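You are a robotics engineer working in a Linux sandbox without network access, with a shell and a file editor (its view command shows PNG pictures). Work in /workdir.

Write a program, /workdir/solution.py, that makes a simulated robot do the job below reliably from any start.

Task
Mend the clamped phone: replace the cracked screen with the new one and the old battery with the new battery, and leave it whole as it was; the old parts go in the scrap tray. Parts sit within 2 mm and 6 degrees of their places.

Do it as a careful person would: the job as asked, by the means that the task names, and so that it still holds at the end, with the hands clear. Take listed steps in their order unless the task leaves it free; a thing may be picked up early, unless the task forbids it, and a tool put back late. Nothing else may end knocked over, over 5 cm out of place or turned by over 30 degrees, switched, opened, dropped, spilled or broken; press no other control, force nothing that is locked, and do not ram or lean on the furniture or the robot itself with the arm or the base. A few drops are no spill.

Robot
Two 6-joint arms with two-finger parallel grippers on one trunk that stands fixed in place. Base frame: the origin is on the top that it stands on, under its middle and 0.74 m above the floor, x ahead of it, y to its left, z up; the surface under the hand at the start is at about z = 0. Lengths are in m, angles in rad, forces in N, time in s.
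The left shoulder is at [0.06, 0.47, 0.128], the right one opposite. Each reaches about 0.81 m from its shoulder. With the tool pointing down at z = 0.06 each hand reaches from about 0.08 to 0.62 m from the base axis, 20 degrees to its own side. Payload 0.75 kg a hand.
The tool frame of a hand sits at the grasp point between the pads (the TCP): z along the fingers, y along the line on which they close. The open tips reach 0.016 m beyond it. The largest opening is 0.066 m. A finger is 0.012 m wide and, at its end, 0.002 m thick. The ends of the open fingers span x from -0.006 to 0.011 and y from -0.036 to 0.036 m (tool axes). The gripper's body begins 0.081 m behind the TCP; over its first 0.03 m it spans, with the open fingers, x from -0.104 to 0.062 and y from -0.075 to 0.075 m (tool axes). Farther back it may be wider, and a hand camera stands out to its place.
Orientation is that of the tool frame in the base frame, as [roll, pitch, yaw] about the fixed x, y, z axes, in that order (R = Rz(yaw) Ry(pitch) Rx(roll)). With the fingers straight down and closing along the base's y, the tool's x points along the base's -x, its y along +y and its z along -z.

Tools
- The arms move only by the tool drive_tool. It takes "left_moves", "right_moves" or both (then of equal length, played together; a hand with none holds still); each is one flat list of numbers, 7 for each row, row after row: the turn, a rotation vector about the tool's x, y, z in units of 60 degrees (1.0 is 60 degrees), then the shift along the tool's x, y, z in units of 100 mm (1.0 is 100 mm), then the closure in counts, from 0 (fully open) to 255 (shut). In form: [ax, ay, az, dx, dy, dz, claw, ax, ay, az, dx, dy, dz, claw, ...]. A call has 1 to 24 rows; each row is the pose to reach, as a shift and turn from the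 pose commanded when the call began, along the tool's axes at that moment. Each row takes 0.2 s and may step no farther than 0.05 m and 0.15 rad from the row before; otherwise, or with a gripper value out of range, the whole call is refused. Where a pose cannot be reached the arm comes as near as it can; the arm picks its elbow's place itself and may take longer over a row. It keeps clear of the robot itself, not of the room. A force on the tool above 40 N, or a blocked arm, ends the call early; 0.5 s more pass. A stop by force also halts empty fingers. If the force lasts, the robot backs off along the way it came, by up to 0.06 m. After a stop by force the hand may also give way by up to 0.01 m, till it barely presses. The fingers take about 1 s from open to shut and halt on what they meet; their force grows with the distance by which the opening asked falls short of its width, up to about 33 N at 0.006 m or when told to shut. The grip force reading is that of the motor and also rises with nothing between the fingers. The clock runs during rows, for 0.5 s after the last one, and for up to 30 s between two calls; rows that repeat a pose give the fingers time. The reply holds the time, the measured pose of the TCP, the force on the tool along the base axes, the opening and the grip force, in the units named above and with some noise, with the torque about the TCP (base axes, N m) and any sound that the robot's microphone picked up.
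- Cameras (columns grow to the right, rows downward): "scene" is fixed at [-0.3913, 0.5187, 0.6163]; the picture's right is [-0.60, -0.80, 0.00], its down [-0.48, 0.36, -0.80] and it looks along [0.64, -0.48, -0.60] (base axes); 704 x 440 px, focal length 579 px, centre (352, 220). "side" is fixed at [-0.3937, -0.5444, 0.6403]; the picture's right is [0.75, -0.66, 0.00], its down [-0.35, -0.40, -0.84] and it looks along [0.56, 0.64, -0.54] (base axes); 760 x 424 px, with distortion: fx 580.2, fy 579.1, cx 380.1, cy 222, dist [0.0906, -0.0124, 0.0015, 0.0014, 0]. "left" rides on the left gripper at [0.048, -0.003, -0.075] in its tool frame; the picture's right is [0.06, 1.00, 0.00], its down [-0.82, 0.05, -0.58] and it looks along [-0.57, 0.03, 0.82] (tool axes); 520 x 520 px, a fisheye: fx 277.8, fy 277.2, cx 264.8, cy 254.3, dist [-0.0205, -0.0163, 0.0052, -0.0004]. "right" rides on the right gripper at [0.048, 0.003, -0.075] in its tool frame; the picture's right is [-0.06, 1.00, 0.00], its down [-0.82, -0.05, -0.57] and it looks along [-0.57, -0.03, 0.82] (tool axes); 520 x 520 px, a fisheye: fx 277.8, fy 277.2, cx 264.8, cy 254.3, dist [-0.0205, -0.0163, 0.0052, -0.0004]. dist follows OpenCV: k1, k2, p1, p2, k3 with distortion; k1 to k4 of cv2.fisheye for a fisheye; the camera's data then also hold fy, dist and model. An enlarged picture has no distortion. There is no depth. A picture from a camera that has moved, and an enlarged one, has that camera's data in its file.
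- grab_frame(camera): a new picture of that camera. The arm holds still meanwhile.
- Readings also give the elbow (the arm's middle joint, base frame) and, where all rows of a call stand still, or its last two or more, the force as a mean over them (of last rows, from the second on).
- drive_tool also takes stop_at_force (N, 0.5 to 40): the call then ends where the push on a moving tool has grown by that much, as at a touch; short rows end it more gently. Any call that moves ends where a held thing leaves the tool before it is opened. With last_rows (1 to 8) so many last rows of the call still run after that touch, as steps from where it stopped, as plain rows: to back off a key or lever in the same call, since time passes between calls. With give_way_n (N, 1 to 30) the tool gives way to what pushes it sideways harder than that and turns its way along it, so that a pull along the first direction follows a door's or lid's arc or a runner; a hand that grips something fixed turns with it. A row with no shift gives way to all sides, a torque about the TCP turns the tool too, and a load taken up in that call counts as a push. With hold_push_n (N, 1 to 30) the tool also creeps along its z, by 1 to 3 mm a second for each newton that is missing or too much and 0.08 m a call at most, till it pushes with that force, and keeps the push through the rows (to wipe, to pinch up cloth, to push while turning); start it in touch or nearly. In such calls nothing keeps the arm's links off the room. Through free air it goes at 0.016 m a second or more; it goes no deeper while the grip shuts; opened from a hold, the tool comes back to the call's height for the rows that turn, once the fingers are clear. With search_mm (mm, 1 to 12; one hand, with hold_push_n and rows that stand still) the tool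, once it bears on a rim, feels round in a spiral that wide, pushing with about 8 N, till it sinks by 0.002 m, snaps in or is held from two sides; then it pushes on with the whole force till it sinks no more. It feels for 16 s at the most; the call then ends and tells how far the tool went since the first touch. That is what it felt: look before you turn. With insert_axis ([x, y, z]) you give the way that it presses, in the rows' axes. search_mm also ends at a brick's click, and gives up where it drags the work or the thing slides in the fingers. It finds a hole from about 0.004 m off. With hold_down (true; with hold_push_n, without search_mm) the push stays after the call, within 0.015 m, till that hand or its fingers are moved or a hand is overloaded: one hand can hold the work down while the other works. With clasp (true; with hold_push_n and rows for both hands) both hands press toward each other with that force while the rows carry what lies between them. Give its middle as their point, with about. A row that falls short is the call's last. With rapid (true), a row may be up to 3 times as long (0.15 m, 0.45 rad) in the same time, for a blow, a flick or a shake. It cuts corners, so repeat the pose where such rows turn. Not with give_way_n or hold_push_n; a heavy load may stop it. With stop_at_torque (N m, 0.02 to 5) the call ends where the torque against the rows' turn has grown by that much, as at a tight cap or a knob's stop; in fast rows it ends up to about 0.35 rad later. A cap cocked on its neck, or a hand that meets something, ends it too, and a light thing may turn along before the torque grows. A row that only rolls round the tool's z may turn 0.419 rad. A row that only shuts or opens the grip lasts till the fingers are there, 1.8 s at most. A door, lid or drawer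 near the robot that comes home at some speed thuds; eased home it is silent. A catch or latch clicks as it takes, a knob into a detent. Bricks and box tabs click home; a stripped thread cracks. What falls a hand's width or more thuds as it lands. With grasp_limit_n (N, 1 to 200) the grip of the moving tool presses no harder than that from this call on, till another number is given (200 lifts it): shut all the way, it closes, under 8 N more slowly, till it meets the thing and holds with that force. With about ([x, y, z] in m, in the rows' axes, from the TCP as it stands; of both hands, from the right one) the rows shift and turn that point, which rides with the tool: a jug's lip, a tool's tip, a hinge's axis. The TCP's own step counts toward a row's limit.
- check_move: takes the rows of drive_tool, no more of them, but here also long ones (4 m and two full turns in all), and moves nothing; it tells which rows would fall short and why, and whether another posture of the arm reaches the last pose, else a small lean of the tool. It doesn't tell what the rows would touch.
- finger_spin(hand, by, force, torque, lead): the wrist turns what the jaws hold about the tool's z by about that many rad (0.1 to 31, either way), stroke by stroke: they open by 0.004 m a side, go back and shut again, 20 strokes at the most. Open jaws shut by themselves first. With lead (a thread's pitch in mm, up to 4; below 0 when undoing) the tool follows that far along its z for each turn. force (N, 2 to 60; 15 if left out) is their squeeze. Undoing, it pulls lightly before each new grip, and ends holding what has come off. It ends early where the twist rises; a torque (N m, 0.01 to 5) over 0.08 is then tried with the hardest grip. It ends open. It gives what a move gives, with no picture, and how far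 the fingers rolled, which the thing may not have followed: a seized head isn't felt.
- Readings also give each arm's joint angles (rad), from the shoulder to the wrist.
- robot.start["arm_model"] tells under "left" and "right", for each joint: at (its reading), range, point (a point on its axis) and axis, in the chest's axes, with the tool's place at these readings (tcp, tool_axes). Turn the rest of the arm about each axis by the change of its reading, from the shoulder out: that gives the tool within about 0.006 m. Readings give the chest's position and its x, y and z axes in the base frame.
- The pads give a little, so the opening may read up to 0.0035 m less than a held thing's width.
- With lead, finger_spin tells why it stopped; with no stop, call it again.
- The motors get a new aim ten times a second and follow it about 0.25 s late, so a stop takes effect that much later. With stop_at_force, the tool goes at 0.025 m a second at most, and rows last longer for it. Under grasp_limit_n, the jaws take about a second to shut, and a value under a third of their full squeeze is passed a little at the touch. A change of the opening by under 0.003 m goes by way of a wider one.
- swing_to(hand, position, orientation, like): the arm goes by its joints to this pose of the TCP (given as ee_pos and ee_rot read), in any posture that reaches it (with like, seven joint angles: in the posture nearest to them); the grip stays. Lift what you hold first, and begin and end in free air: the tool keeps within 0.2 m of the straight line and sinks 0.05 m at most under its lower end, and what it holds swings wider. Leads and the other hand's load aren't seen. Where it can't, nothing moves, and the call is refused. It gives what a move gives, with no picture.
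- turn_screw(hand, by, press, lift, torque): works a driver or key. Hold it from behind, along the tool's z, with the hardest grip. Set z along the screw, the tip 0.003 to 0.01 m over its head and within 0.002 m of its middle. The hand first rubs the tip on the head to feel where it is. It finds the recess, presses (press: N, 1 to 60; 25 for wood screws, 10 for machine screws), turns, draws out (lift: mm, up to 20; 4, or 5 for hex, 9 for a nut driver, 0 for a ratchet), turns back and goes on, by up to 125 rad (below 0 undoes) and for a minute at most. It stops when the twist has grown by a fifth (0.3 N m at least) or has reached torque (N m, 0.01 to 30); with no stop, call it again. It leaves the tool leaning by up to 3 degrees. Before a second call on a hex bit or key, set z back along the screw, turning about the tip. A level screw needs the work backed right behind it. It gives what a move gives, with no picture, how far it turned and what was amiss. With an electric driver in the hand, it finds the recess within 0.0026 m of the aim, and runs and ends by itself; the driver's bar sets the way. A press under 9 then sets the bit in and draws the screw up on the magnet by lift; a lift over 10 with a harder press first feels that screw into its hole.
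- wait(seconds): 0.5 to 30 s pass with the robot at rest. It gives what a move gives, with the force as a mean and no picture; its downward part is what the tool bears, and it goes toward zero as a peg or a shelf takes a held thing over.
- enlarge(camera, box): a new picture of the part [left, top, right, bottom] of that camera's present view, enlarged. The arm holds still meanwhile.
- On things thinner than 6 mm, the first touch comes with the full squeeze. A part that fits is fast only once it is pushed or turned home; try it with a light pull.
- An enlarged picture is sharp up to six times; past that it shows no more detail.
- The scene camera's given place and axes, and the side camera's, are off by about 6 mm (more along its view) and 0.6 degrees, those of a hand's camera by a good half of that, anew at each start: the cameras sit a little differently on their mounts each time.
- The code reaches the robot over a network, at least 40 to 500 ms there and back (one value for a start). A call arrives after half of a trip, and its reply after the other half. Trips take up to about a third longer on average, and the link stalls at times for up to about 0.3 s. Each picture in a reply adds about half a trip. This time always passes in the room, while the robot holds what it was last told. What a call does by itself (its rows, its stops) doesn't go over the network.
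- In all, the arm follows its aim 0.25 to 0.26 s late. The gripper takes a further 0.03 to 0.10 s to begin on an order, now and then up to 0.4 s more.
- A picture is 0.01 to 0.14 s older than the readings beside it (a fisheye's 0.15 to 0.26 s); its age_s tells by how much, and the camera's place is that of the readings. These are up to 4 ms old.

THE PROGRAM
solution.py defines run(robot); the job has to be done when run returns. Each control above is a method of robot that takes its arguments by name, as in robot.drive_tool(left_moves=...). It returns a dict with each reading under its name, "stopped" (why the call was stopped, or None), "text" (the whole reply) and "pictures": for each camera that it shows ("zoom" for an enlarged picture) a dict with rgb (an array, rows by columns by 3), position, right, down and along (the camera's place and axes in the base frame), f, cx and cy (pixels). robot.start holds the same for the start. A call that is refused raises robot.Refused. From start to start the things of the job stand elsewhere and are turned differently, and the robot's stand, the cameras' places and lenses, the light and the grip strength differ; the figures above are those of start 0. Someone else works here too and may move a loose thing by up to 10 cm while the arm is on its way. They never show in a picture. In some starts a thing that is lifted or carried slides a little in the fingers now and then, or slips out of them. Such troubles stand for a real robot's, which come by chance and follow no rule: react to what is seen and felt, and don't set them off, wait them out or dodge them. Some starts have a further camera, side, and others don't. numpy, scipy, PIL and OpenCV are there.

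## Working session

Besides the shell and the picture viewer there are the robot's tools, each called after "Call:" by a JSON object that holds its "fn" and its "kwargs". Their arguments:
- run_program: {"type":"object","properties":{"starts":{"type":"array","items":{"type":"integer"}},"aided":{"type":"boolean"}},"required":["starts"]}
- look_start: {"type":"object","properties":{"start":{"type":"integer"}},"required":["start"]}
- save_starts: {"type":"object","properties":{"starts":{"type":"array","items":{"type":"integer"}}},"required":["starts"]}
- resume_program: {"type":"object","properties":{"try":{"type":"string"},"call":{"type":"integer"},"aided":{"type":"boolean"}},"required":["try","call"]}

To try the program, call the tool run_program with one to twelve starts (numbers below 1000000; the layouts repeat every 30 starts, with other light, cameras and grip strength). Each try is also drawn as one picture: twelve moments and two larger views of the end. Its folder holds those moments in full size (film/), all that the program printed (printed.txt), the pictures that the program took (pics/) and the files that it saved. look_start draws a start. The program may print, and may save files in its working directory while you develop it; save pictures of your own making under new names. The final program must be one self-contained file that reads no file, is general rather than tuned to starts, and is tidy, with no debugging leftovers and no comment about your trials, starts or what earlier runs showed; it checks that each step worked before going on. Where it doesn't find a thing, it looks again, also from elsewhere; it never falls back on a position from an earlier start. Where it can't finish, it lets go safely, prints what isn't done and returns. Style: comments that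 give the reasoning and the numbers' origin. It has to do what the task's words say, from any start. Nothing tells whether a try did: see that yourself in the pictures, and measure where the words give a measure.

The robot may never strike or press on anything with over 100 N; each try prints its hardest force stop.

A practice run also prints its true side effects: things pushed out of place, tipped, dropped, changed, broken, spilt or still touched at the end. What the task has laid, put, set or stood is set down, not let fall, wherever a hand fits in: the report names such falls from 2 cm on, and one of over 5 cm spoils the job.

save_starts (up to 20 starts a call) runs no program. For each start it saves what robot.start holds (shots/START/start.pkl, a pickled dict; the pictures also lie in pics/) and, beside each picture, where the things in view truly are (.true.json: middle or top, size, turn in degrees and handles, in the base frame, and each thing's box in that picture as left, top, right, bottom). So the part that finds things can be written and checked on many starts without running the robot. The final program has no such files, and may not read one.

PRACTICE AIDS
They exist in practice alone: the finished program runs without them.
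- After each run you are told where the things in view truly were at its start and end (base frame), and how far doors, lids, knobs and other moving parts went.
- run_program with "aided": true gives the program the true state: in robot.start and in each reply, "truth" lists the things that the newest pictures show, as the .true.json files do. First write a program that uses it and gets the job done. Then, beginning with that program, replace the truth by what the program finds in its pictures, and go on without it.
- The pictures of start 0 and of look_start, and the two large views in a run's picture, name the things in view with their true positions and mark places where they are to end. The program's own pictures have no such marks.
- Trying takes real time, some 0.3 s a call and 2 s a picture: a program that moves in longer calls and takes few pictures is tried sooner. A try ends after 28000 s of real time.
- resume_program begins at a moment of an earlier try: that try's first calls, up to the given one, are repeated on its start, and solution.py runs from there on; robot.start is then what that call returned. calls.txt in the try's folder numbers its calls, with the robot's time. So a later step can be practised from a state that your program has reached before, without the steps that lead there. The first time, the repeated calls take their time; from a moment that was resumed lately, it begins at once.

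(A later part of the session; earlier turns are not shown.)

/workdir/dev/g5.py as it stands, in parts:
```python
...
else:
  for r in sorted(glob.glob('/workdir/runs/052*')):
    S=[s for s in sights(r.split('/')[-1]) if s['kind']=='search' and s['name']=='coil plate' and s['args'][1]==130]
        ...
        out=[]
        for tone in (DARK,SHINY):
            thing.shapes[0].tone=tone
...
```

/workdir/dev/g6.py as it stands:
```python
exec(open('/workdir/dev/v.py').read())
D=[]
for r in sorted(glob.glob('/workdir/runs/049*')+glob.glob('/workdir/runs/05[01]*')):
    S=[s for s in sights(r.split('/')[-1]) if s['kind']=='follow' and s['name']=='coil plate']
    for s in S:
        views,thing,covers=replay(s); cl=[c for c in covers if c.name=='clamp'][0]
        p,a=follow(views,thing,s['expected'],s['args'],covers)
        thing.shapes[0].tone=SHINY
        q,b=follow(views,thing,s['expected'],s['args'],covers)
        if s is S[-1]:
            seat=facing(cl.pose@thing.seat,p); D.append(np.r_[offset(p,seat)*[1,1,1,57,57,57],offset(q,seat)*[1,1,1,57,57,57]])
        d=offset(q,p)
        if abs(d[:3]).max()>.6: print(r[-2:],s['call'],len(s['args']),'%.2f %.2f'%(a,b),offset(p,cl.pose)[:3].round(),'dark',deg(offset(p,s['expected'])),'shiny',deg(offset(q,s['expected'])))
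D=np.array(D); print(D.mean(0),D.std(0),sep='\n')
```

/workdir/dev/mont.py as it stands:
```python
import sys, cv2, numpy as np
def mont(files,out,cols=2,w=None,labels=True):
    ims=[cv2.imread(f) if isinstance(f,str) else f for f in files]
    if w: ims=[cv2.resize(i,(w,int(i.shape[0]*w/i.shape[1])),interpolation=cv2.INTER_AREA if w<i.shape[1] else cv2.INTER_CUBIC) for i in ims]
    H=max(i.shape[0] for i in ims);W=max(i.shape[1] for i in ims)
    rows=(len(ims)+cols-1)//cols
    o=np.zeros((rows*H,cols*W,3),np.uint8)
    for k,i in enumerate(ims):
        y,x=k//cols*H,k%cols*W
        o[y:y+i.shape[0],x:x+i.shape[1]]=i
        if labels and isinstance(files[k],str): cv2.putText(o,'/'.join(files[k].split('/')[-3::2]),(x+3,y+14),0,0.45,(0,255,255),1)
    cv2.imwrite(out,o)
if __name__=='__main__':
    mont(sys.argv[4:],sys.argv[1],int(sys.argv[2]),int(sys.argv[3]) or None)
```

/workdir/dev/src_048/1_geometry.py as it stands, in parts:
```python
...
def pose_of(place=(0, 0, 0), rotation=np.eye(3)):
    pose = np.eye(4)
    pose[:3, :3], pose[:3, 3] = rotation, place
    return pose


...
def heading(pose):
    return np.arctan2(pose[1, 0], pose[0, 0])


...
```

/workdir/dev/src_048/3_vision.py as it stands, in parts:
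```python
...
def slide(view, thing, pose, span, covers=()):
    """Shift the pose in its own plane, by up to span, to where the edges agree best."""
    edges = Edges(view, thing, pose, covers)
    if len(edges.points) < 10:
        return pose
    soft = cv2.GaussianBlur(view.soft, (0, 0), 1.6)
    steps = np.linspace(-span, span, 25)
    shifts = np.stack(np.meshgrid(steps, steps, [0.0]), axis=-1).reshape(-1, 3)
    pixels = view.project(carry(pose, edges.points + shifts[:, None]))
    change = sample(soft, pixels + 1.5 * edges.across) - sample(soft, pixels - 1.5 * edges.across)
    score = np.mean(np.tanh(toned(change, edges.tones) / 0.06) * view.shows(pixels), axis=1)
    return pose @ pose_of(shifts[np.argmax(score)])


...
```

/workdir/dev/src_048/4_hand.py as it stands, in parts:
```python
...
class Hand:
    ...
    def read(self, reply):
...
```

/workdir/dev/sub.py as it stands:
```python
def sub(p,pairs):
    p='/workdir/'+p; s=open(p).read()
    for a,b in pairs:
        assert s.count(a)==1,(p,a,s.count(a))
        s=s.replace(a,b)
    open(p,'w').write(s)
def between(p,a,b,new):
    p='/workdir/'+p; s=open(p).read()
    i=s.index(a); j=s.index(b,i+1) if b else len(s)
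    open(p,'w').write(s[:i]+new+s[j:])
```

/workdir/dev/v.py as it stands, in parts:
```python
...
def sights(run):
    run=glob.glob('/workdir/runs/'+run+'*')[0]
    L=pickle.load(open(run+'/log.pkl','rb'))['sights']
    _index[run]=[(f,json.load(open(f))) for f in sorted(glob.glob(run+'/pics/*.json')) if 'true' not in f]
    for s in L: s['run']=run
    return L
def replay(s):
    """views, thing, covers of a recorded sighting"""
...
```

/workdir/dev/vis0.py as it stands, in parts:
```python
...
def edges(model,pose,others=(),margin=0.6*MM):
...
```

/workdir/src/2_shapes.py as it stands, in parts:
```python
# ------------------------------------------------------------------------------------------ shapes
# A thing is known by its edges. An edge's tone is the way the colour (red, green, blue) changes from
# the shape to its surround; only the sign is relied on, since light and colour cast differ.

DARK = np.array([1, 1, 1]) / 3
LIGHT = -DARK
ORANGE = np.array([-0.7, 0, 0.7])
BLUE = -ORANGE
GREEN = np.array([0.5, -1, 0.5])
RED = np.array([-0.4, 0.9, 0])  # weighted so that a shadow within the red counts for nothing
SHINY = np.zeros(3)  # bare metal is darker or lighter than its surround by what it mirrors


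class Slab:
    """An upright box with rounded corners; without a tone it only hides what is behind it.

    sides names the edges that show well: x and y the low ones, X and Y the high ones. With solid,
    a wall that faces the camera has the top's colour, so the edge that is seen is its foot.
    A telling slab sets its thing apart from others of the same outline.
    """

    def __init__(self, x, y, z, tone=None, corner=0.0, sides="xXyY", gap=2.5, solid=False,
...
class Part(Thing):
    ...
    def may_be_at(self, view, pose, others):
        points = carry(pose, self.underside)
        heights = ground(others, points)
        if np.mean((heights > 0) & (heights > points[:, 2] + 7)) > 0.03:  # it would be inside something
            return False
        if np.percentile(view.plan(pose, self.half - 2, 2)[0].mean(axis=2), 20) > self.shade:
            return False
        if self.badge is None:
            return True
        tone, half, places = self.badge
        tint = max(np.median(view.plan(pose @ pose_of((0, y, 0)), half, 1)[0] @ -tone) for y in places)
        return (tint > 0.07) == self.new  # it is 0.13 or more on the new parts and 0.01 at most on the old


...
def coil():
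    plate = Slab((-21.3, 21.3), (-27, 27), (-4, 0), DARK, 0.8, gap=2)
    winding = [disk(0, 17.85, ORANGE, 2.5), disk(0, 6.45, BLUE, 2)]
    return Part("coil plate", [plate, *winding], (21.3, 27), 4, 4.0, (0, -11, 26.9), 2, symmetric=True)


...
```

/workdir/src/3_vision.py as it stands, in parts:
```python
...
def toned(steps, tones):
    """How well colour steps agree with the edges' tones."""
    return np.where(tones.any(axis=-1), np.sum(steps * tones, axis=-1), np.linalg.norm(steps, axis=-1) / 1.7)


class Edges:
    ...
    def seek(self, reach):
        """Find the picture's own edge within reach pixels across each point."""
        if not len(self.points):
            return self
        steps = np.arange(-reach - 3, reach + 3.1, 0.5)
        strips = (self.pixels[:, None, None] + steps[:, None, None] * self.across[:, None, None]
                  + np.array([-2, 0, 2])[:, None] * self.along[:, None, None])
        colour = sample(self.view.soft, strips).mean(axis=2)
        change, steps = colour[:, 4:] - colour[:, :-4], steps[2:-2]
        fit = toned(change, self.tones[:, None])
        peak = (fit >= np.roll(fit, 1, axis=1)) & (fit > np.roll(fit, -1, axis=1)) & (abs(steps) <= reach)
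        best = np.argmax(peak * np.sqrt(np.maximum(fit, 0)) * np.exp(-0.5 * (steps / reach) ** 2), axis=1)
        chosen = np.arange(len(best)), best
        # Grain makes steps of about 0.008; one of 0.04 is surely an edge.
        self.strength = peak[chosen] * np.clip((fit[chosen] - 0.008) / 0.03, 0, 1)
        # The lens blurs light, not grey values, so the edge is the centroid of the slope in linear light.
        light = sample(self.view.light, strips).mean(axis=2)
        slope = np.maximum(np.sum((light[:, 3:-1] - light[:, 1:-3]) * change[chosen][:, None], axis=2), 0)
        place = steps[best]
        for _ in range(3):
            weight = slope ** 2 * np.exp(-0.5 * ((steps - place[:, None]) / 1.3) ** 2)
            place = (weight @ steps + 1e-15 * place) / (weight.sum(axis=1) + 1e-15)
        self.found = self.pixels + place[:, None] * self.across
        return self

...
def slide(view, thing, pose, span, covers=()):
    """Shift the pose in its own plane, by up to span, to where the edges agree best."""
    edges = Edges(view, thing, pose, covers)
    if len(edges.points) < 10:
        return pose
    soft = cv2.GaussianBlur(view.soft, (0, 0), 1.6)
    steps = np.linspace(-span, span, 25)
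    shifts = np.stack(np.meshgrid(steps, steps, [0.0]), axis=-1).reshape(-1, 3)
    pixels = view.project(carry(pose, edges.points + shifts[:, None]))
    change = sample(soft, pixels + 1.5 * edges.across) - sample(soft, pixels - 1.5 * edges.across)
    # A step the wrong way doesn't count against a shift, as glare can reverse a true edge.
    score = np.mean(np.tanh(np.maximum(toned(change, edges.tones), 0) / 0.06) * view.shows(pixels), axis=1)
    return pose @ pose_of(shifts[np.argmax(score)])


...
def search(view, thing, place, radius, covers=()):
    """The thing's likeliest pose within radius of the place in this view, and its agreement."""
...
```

```bash
cd /workdir; cat > dev/g7.py <<'E'
exec(open('/workdir/dev/v.py').read())
import sys
FLOOR=-1
def edge_votes(view, place, cells, cell, tone):
    plan, seen = view.plan(pose_of(place), [cells * cell] * 2, cell)
    plan = cv2.GaussianBlur(plan, (0, 0), 1.1)
    by_x, by_y = cv2.Sobel(plan, -1, 1, 0, scale=0.35), cv2.Sobel(plan, -1, 0, 1, scale=0.35)
    seen = cv2.erode(seen.astype(np.uint8), np.ones((3, 3), np.uint8))
    return [np.maximum(FLOOR,np.tanh(toned(by_x * np.cos(a) + by_y * np.sin(a), tone) / 0.05)).astype(np.float32) * seen
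            for a in np.arange(24) * np.pi / 12]
runs=sorted(glob.glob('/workdir/runs/052*')+glob.glob('/workdir/runs/049*'))
for r in runs[int(sys.argv[1])::2]:
    S=[s for s in sights(r.split('/')[-1]) if s['kind']=='search' and s['args'][1]==130 and s['name']!='bracket' and s['truth'] and s['truth']['tilt']<90]
    last=None
    for c in sorted(set(s['call'] for s in S)):
        G=[s for s in S if s['call']==c]; seen={}
        key=(G[0]['name'],tuple(G[0]['truth']['centre'])); n=n+1 if key==last else 0; last=key
        if n>2: continue
        for s in G: seen.setdefault(tuple(s['keys'][0][0]),s)
        for s in seen.values():
            views,thing,covers=replay(s); out=[]
            for FLOOR in (-1,-.3,0):
                p,a=search(views[0],thing,*s['args'],covers)
                ok=p is not None and np.linalg.norm(p[:2,3]-1000*np.array(s['truth']['centre'][:2]))<22 and abs((np.degrees(heading(p))-s['truth']['yaw']-90+90)%180-90)<10
                out.append(a*(1 if ok else -1))
            print(r[-2:],c,s['name'],np.array(out),'<<' if np.ptp(out)>.15 else '',flush=True)
E
timeout 560 python3 dev/g7.py 0 > dev/o0.txt & timeout 560 python3 dev/g7.py 1 > dev/o1.txt; wait; cat dev/o0.txt dev/o1.txt | wc -l;  grep -h '<<' dev/o0.txt dev/o1.txt; grep '^61.*coil' dev/o0.txt dev/o1.txt
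```

```text
109
34 98 cracked screen [-0.53 -0.53 -0.2 ] <<
40 87 cracked screen [ 0.25  0.25 -0.28] <<
40 87 cracked screen [ 0.14  0.14 -0.28] <<
40 127 cracked screen [-0.37 -0.37 -0.52] <<
40 127 cracked screen [ 0.44 -0.47 -0.47] <<
61 287 coil plate [ 0.38 -0.22 -0.2 ] <<
63 92 cracked screen [-0.47 -0.47  0.6 ] <<
63 455 old battery [-0.39 -0.39  0.56] <<
62 80 cracked screen [-0.62 -0.62  0.67] <<
66 92 cracked screen [-0.26 -0.26 -0.09] <<
66 404 old battery [-0.36  0.48  0.48] <<
68 83 cracked screen [-0.26 -0.43 -0.43] <<
68 131 cracked screen [-0.41 -0.41  0.59] <<
68 131 cracked screen [-0.26 -0.26 -0.53] <<
dev/o0.txt:61 198 coil plate [-0.27 -0.27 -0.22] 
dev/o0.txt:61 198 coil plate [-0.21 -0.21 -0.16] 
dev/o0.txt:61 198 coil plate [-0.29 -0.22 -0.22] 
dev/o0.txt:61 242 coil plate [-0.26 -0.4  -0.4 ] 
dev/o0.txt:61 242 coil plate [-0.2 -0.2 -0.2] 
dev/o0.txt:61 242 coil plate [-0.15 -0.15 -0.15] 
dev/o0.txt:61 287 coil plate [-0.38 -0.38 -0.36] 
dev/o0.txt:61 287 coil plate [-0.26 -0.26 -0.2 ] 
dev/o0.txt:61 287 coil plate [ 0.38 -0.22 -0.2 ] <<
```

```bash
cd /workdir; python3 - <<'E'
exec(open('/workdir/dev/sub.py').read())
between('src/2_shapes.py',"# A thing is known by its edges.","class Slab:",'''# A thing is known by its edges. An edge's tone is the way the colour (red, green, blue) changes from
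# the shape to its surround; only the sign is relied on, since light and colour cast differ. A fourth
# figure tells how much a change of any other kind counts.

DARK = np.array([1, 1, 1, 0]) / 3
LIGHT = -DARK
ORANGE = np.array([-0.7, 0, 0.7, 0])
BLUE = -ORANGE
GREEN = np.array([0.5, -1, 0.5, 0])
RED = np.array([-0.4, 0.9, 0, 0])  # weighted so that a shadow within the red counts for nothing
SHINY = np.array([0, 0, 0, 0.6])  # bare metal is darker or lighter than its surround by what it mirrors
GREY = DARK + SHINY / 2  # darker than the bench, but lighter than the black battery


''')
sub('src/2_shapes.py',[("@ -tone) for y in places)","@ -tone[:3]) for y in places)"),
("plate = Slab((-21.3, 21.3), (-27, 27), (-4, 0), DARK, 0.8, gap=2)","plate = Slab((-21.3, 21.3), (-27, 27), (-4, 0), GREY, 0.8, gap=2)")])
sub('src/3_vision.py',[("""    \"\"\"How well colour steps agree with the edges' tones.\"\"\"
    return np.where(tones.any(axis=-1), np.sum(steps * tones, axis=-1), np.linalg.norm(steps, axis=-1) / 1.7)
""","""    \"\"\"How well colour steps agree with the edges' tones; never below 0, as glare can reverse a true edge.\"\"\"
    return np.maximum(np.sum(steps * tones[..., :3], axis=-1), np.linalg.norm(steps, axis=-1) * tones[..., 3])
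"""),
("""    # A step the wrong way doesn't count against a shift, as glare can reverse a true edge.
    score = np.mean(np.tanh(np.maximum(toned(change, edges.tones), 0) / 0.06)""","""    score = np.mean(np.tanh(toned(change, edges.tones) / 0.06)"""),
("peak * np.sqrt(np.maximum(fit, 0)) *","peak * np.sqrt(fit) *")])
E
sed -e 's/p,a=follow/thing.shapes[0].tone=DARK; p,a=follow/; s/thing.shapes\[0\].tone=SHINY/thing.shapes[0].tone=GREY/' dev/g6.py > dev/g6b.py; sed -i 's/for tone in (DARK,SHINY)/for tone in (DARK,GREY)/' dev/g5.py; python3 dev/g6b.py > dev/o0.txt & python3 dev/g5.py 1 > dev/o1.txt; wait; cat dev/o0.txt dev/o1.txt | grep -v only
```

```text
35 364 6 0.89 0.91 [ -0. -12.  47.] dark [-0.01  0.02  0.05] [-0.2 -0.   0.1] shiny [ 0.12 -0.28  0.73] [-0.9  0.2  0.3]
55 374 6 0.62 0.68 [ -1. -12.  46.] dark [ 0.   -0.13  0.07] [ 0.1 -0.1  0. ] shiny [-0.23  0.9   2.31] [ 3.   0.5 -0.2]
48 383 6 0.71 0.82 [ -2. -10.  49.] dark [-0.03  0.14  0.49] [0.7 0.2 0.6] shiny [-0.14  0.61  1.49] [ 1.8  0.5 -0.3]
60 127 6 0.71 0.79 [  0. -10.  49.] dark [0.08 0.17 0.88] [ 1.  -0.3 -0.4] shiny [ 0.06 -0.12  0.22] [0.1 0.  0.1]
[-0.02  0.01  0.12  0.01 -0.07  0.06 -0.02  0.01  0.13  0.03 -0.07  0.06]
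[0.06 0.06 0.1  0.14 0.06 0.11 0.06 0.06 0.11 0.17 0.07 0.11]
61 198 ['0.61 (array([230., -13.,  28.]), 179, 1)', '0.82 (array([230., -13.,  28.]), -1, 1)'] [0.234, -0.005, 0.027] -91.0 2
61 242 ['0.54 (array([230., -14.,  28.]), 107, 2)', '0.87 (array([230., -14.,  28.]), -1, 1)'] [0.234, -0.005, 0.027] -91.0 2
61 287 ['0.67 (array([230., -14.,  28.]), -1, 1)', '0.89 (array([230., -14.,  28.]), 179, 1)'] [0.234, -0.005, 0.027] -91.0 2
63 190 ['0.81 (array([282.,  12.,  27.]), -1, 6)', '0.88 (array([282.,  12.,  27.]), -1, 6)'] [0.286, 0.006, 0.026] -90.0 5
63 232 ['0.79 (array([282.,  12.,  27.]), -1, 6)', '0.86 (array([282.,  12.,  27.]), -1, 6)'] [0.286, 0.006, 0.026] -90.0 5
65 190 ['0.25 (array([310., -75.,  29.]), 24, 10)', '0.22 (array([295.,  16.,  27.]), 97, 8)'] [0.234, -0.062, 0.006] -89.0 170
65 240 ['0.26 (array([311., -76.,  29.]), 28, 10)', '0.25 (array([ 286., -103.,   24.]), 26, 5)'] [0.234, -0.062, 0.006] -89.0 170
65 283 ['0.20 (array([311., -76.,  25.]), 28, 16)', '0.23 (array([ 266., -213.,   25.]), 176, 16)'] [0.234, -0.062, 0.006] -89.0 170
66 206 ['0.84 (array([199.,  75.,  15.]), 0, 36)', '0.89 (array([199.,  75.,  15.]), 0, 36)'] [0.201, 0.076, 0.014] -90.0 36
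```

```bash
cd /workdir; diff -r dev/src_048 src | head -150; ls runs | tail -3
```

```text
diff -r dev/src_048/2_shapes.py src/2_shapes.py
5c5,6
< # the shape to its surround; only the sign is relied on, since light and colour cast differ.
---
> # the shape to its surround; only the sign is relied on, since light and colour cast differ. A fourth
> # figure tells how much a change of any other kind counts.
7c8
< DARK = np.array([1, 1, 1]) / 3
---
> DARK = np.array([1, 1, 1, 0]) / 3
9c10
< ORANGE = np.array([-0.7, 0, 0.7])
---
> ORANGE = np.array([-0.7, 0, 0.7, 0])
11,13c12,15
< GREEN = np.array([0.5, -1, 0.5])
< RED = np.array([-0.7, 0.7, 0])
< SHINY = np.zeros(3)  # bare metal is darker or lighter than its surround by what it mirrors
---
> GREEN = np.array([0.5, -1, 0.5, 0])
> RED = np.array([-0.4, 0.9, 0, 0])  # weighted so that a shadow within the red counts for nothing
> SHINY = np.array([0, 0, 0, 0.6])  # bare metal is darker or lighter than its surround by what it mirrors
> GREY = DARK + SHINY / 2  # darker than the bench, but lighter than the black battery
240c242
<         tint = max(np.median(view.plan(pose @ pose_of((0, y, 0)), half, 1)[0] @ -tone) for y in places)
---
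>         tint = max(np.median(view.plan(pose @ pose_of((0, y, 0)), half, 1)[0] @ -tone[:3]) for y in places)
299c301
<     plate = Slab((-21.3, 21.3), (-27, 27), (-4, 0), DARK, 0.8, gap=2)
---
>     plate = Slab((-21.3, 21.3), (-27, 27), (-4, 0), GREY, 0.8, gap=2)
diff -r dev/src_048/3_vision.py src/3_vision.py
67,68c67,68
<     """How well colour steps agree with the edges' tones."""
<     return np.where(tones.any(axis=-1), np.sum(steps * tones, axis=-1), np.linalg.norm(steps, axis=-1) / 1.7)
---
>     """How well colour steps agree with the edges' tones; never below 0, as glare can reverse a true edge."""
>     return np.maximum(np.sum(steps * tones[..., :3], axis=-1), np.linalg.norm(steps, axis=-1) * tones[..., 3])
111c111
<         best = np.argmax(peak * np.sqrt(np.maximum(fit, 0)) * np.exp(-0.5 * (steps / reach) ** 2), axis=1)
---
>         best = np.argmax(peak * np.sqrt(fit) * np.exp(-0.5 * (steps / reach) ** 2), axis=1)
diff -r dev/src_048/5_job.py src/5_job.py
53a54,57
>     def clamp_x(self):
>         """How far out the clamp stands, or the least that it can; the leaflet's foot is 210 mm or more behind it."""
>         return 190 if self.clamp.pose is None else self.clamp.pose[0, 3]
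> 
70c74
<             place[0] = np.clip(place[0], 190, 250 if self.clamp.pose is None else self.clamp.pose[0, 3] + 60)
---
>             place[0] = np.clip(place[0], 190, self.clamp_x() + 60)
104,106c108,110
<     def sight(self, hand, thing, spread=(3, 0.02)):
<         """Measure a thing that is about where it is believed to be."""
<         views = self.look(hand, thing)
---
>     def sight(self, hand, thing, spread=(3, 0.02), least=0.5):
>         """Measure a thing that is about where it is believed to be; under the least agreement it is lost."""
>         views, others = self.look(hand, thing), self.others(thing)
113,114c117,122
<         pose, score = follow(views, thing, thing.pose, spread, self.others(thing))
<         thing.lost = score < 0.5
---
>         pose, score = follow(views, thing, thing.pose, spread, others)
>         if score < FOUND and thing is not hand.part:  # far from the clamp, the hand's own place may be 20 mm off
>             guess, sure = search(views[0], thing, thing.pose[:3, 3], 40, others)
>             if sure > FOUND:
>                 pose, score = follow(views, thing, facing(guess, pose) if thing.symmetric else guess, (2, 0.02), others)
>         thing.lost = score < least
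130c138
<                     if score > FOUND and thing.pose is None:
---
>                     if score > 0.9 and thing.pose is None:
132,133c140,141
<                     elif score > FOUND:
<                         self.search_near(thing, pose)  # its last place is given up only for a sure find
---
>                     elif score > FOUND:  # from one side, a picture on the leaflet can pass for the thing
>                         self.search_near(thing, pose)
140c148
<         views = [self.view_from(hand, (np.clip(last[0], 60, 390) + ahead, last[1] + aside, height))
---
>         views = [self.view_from(hand, (np.clip(last[0], 60, self.clamp_x() + 100) + ahead, last[1] + aside, height))
374c382
<         self.sight(hand, part)
---
>         self.sight(hand, part, least=0)  # over something dark it may show badly, and a few mm don't matter here
451c459
<             self.sight(hand, self.tray, (4, 0.02))
---
>             self.sight(hand, self.tray, (4, 0.02), FOUND)
457c465,466
<         for part in (self.old_screen, self.old_battery):
---
>         old_parts = self.old_screen, self.old_battery
>         for part in old_parts:
459,460c468,472
<             self.travel(self.right, self.right.viewpoint(part.pose[:3, 3] + (30, 0, 70)))
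<             self.sight(self.right, part, (4, 0.04))
---
>         self.travel(self.right, self.right.viewpoint(self.tray.pose[:3, 3] + (30, 0, 80)))
>         for thing in (self.tray, *old_parts):
>             self.sight(self.right, thing, (4, 0.04))
>         if not all(map(self.in_tray, old_parts)):
>             raise Trouble("an old part is no longer inside the tray")
501,502c513,514
<     """Try a step till it works, eight times at most; gives whether it did."""
<     for _ in range(8):
---
>     """Try a step till it works, twelve times at most; gives whether it did."""
>     for _ in range(12):
052_start66
052_start67
052_start68
```

```bash
cd /workdir; ls; wc -l src/*; cat dev/build.sh
```

```text
dev
pics
runs
shots
solution.py
src
start0
  124 src/1_geometry.py
  349 src/2_shapes.py
  279 src/3_vision.py
  273 src/4_hand.py
  535 src/5_job.py
 1560 total
#!/bin/sh
# build.sh            -> the final solution.py
# build.sh 'OPT dict' [extra.py] -> solution.py with dev hooks
cd /workdir; cat src/*.py > solution.py
if [ -n "$1" ]; then cat dev/hooks.py >> solution.py; echo "OPT = dict($1)" >> solution.py; [ -n "$2" ] && cat "$2" >> solution.py; fi
python3 -c "compile(open('solution.py').read(),'solution.py','exec')"
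```

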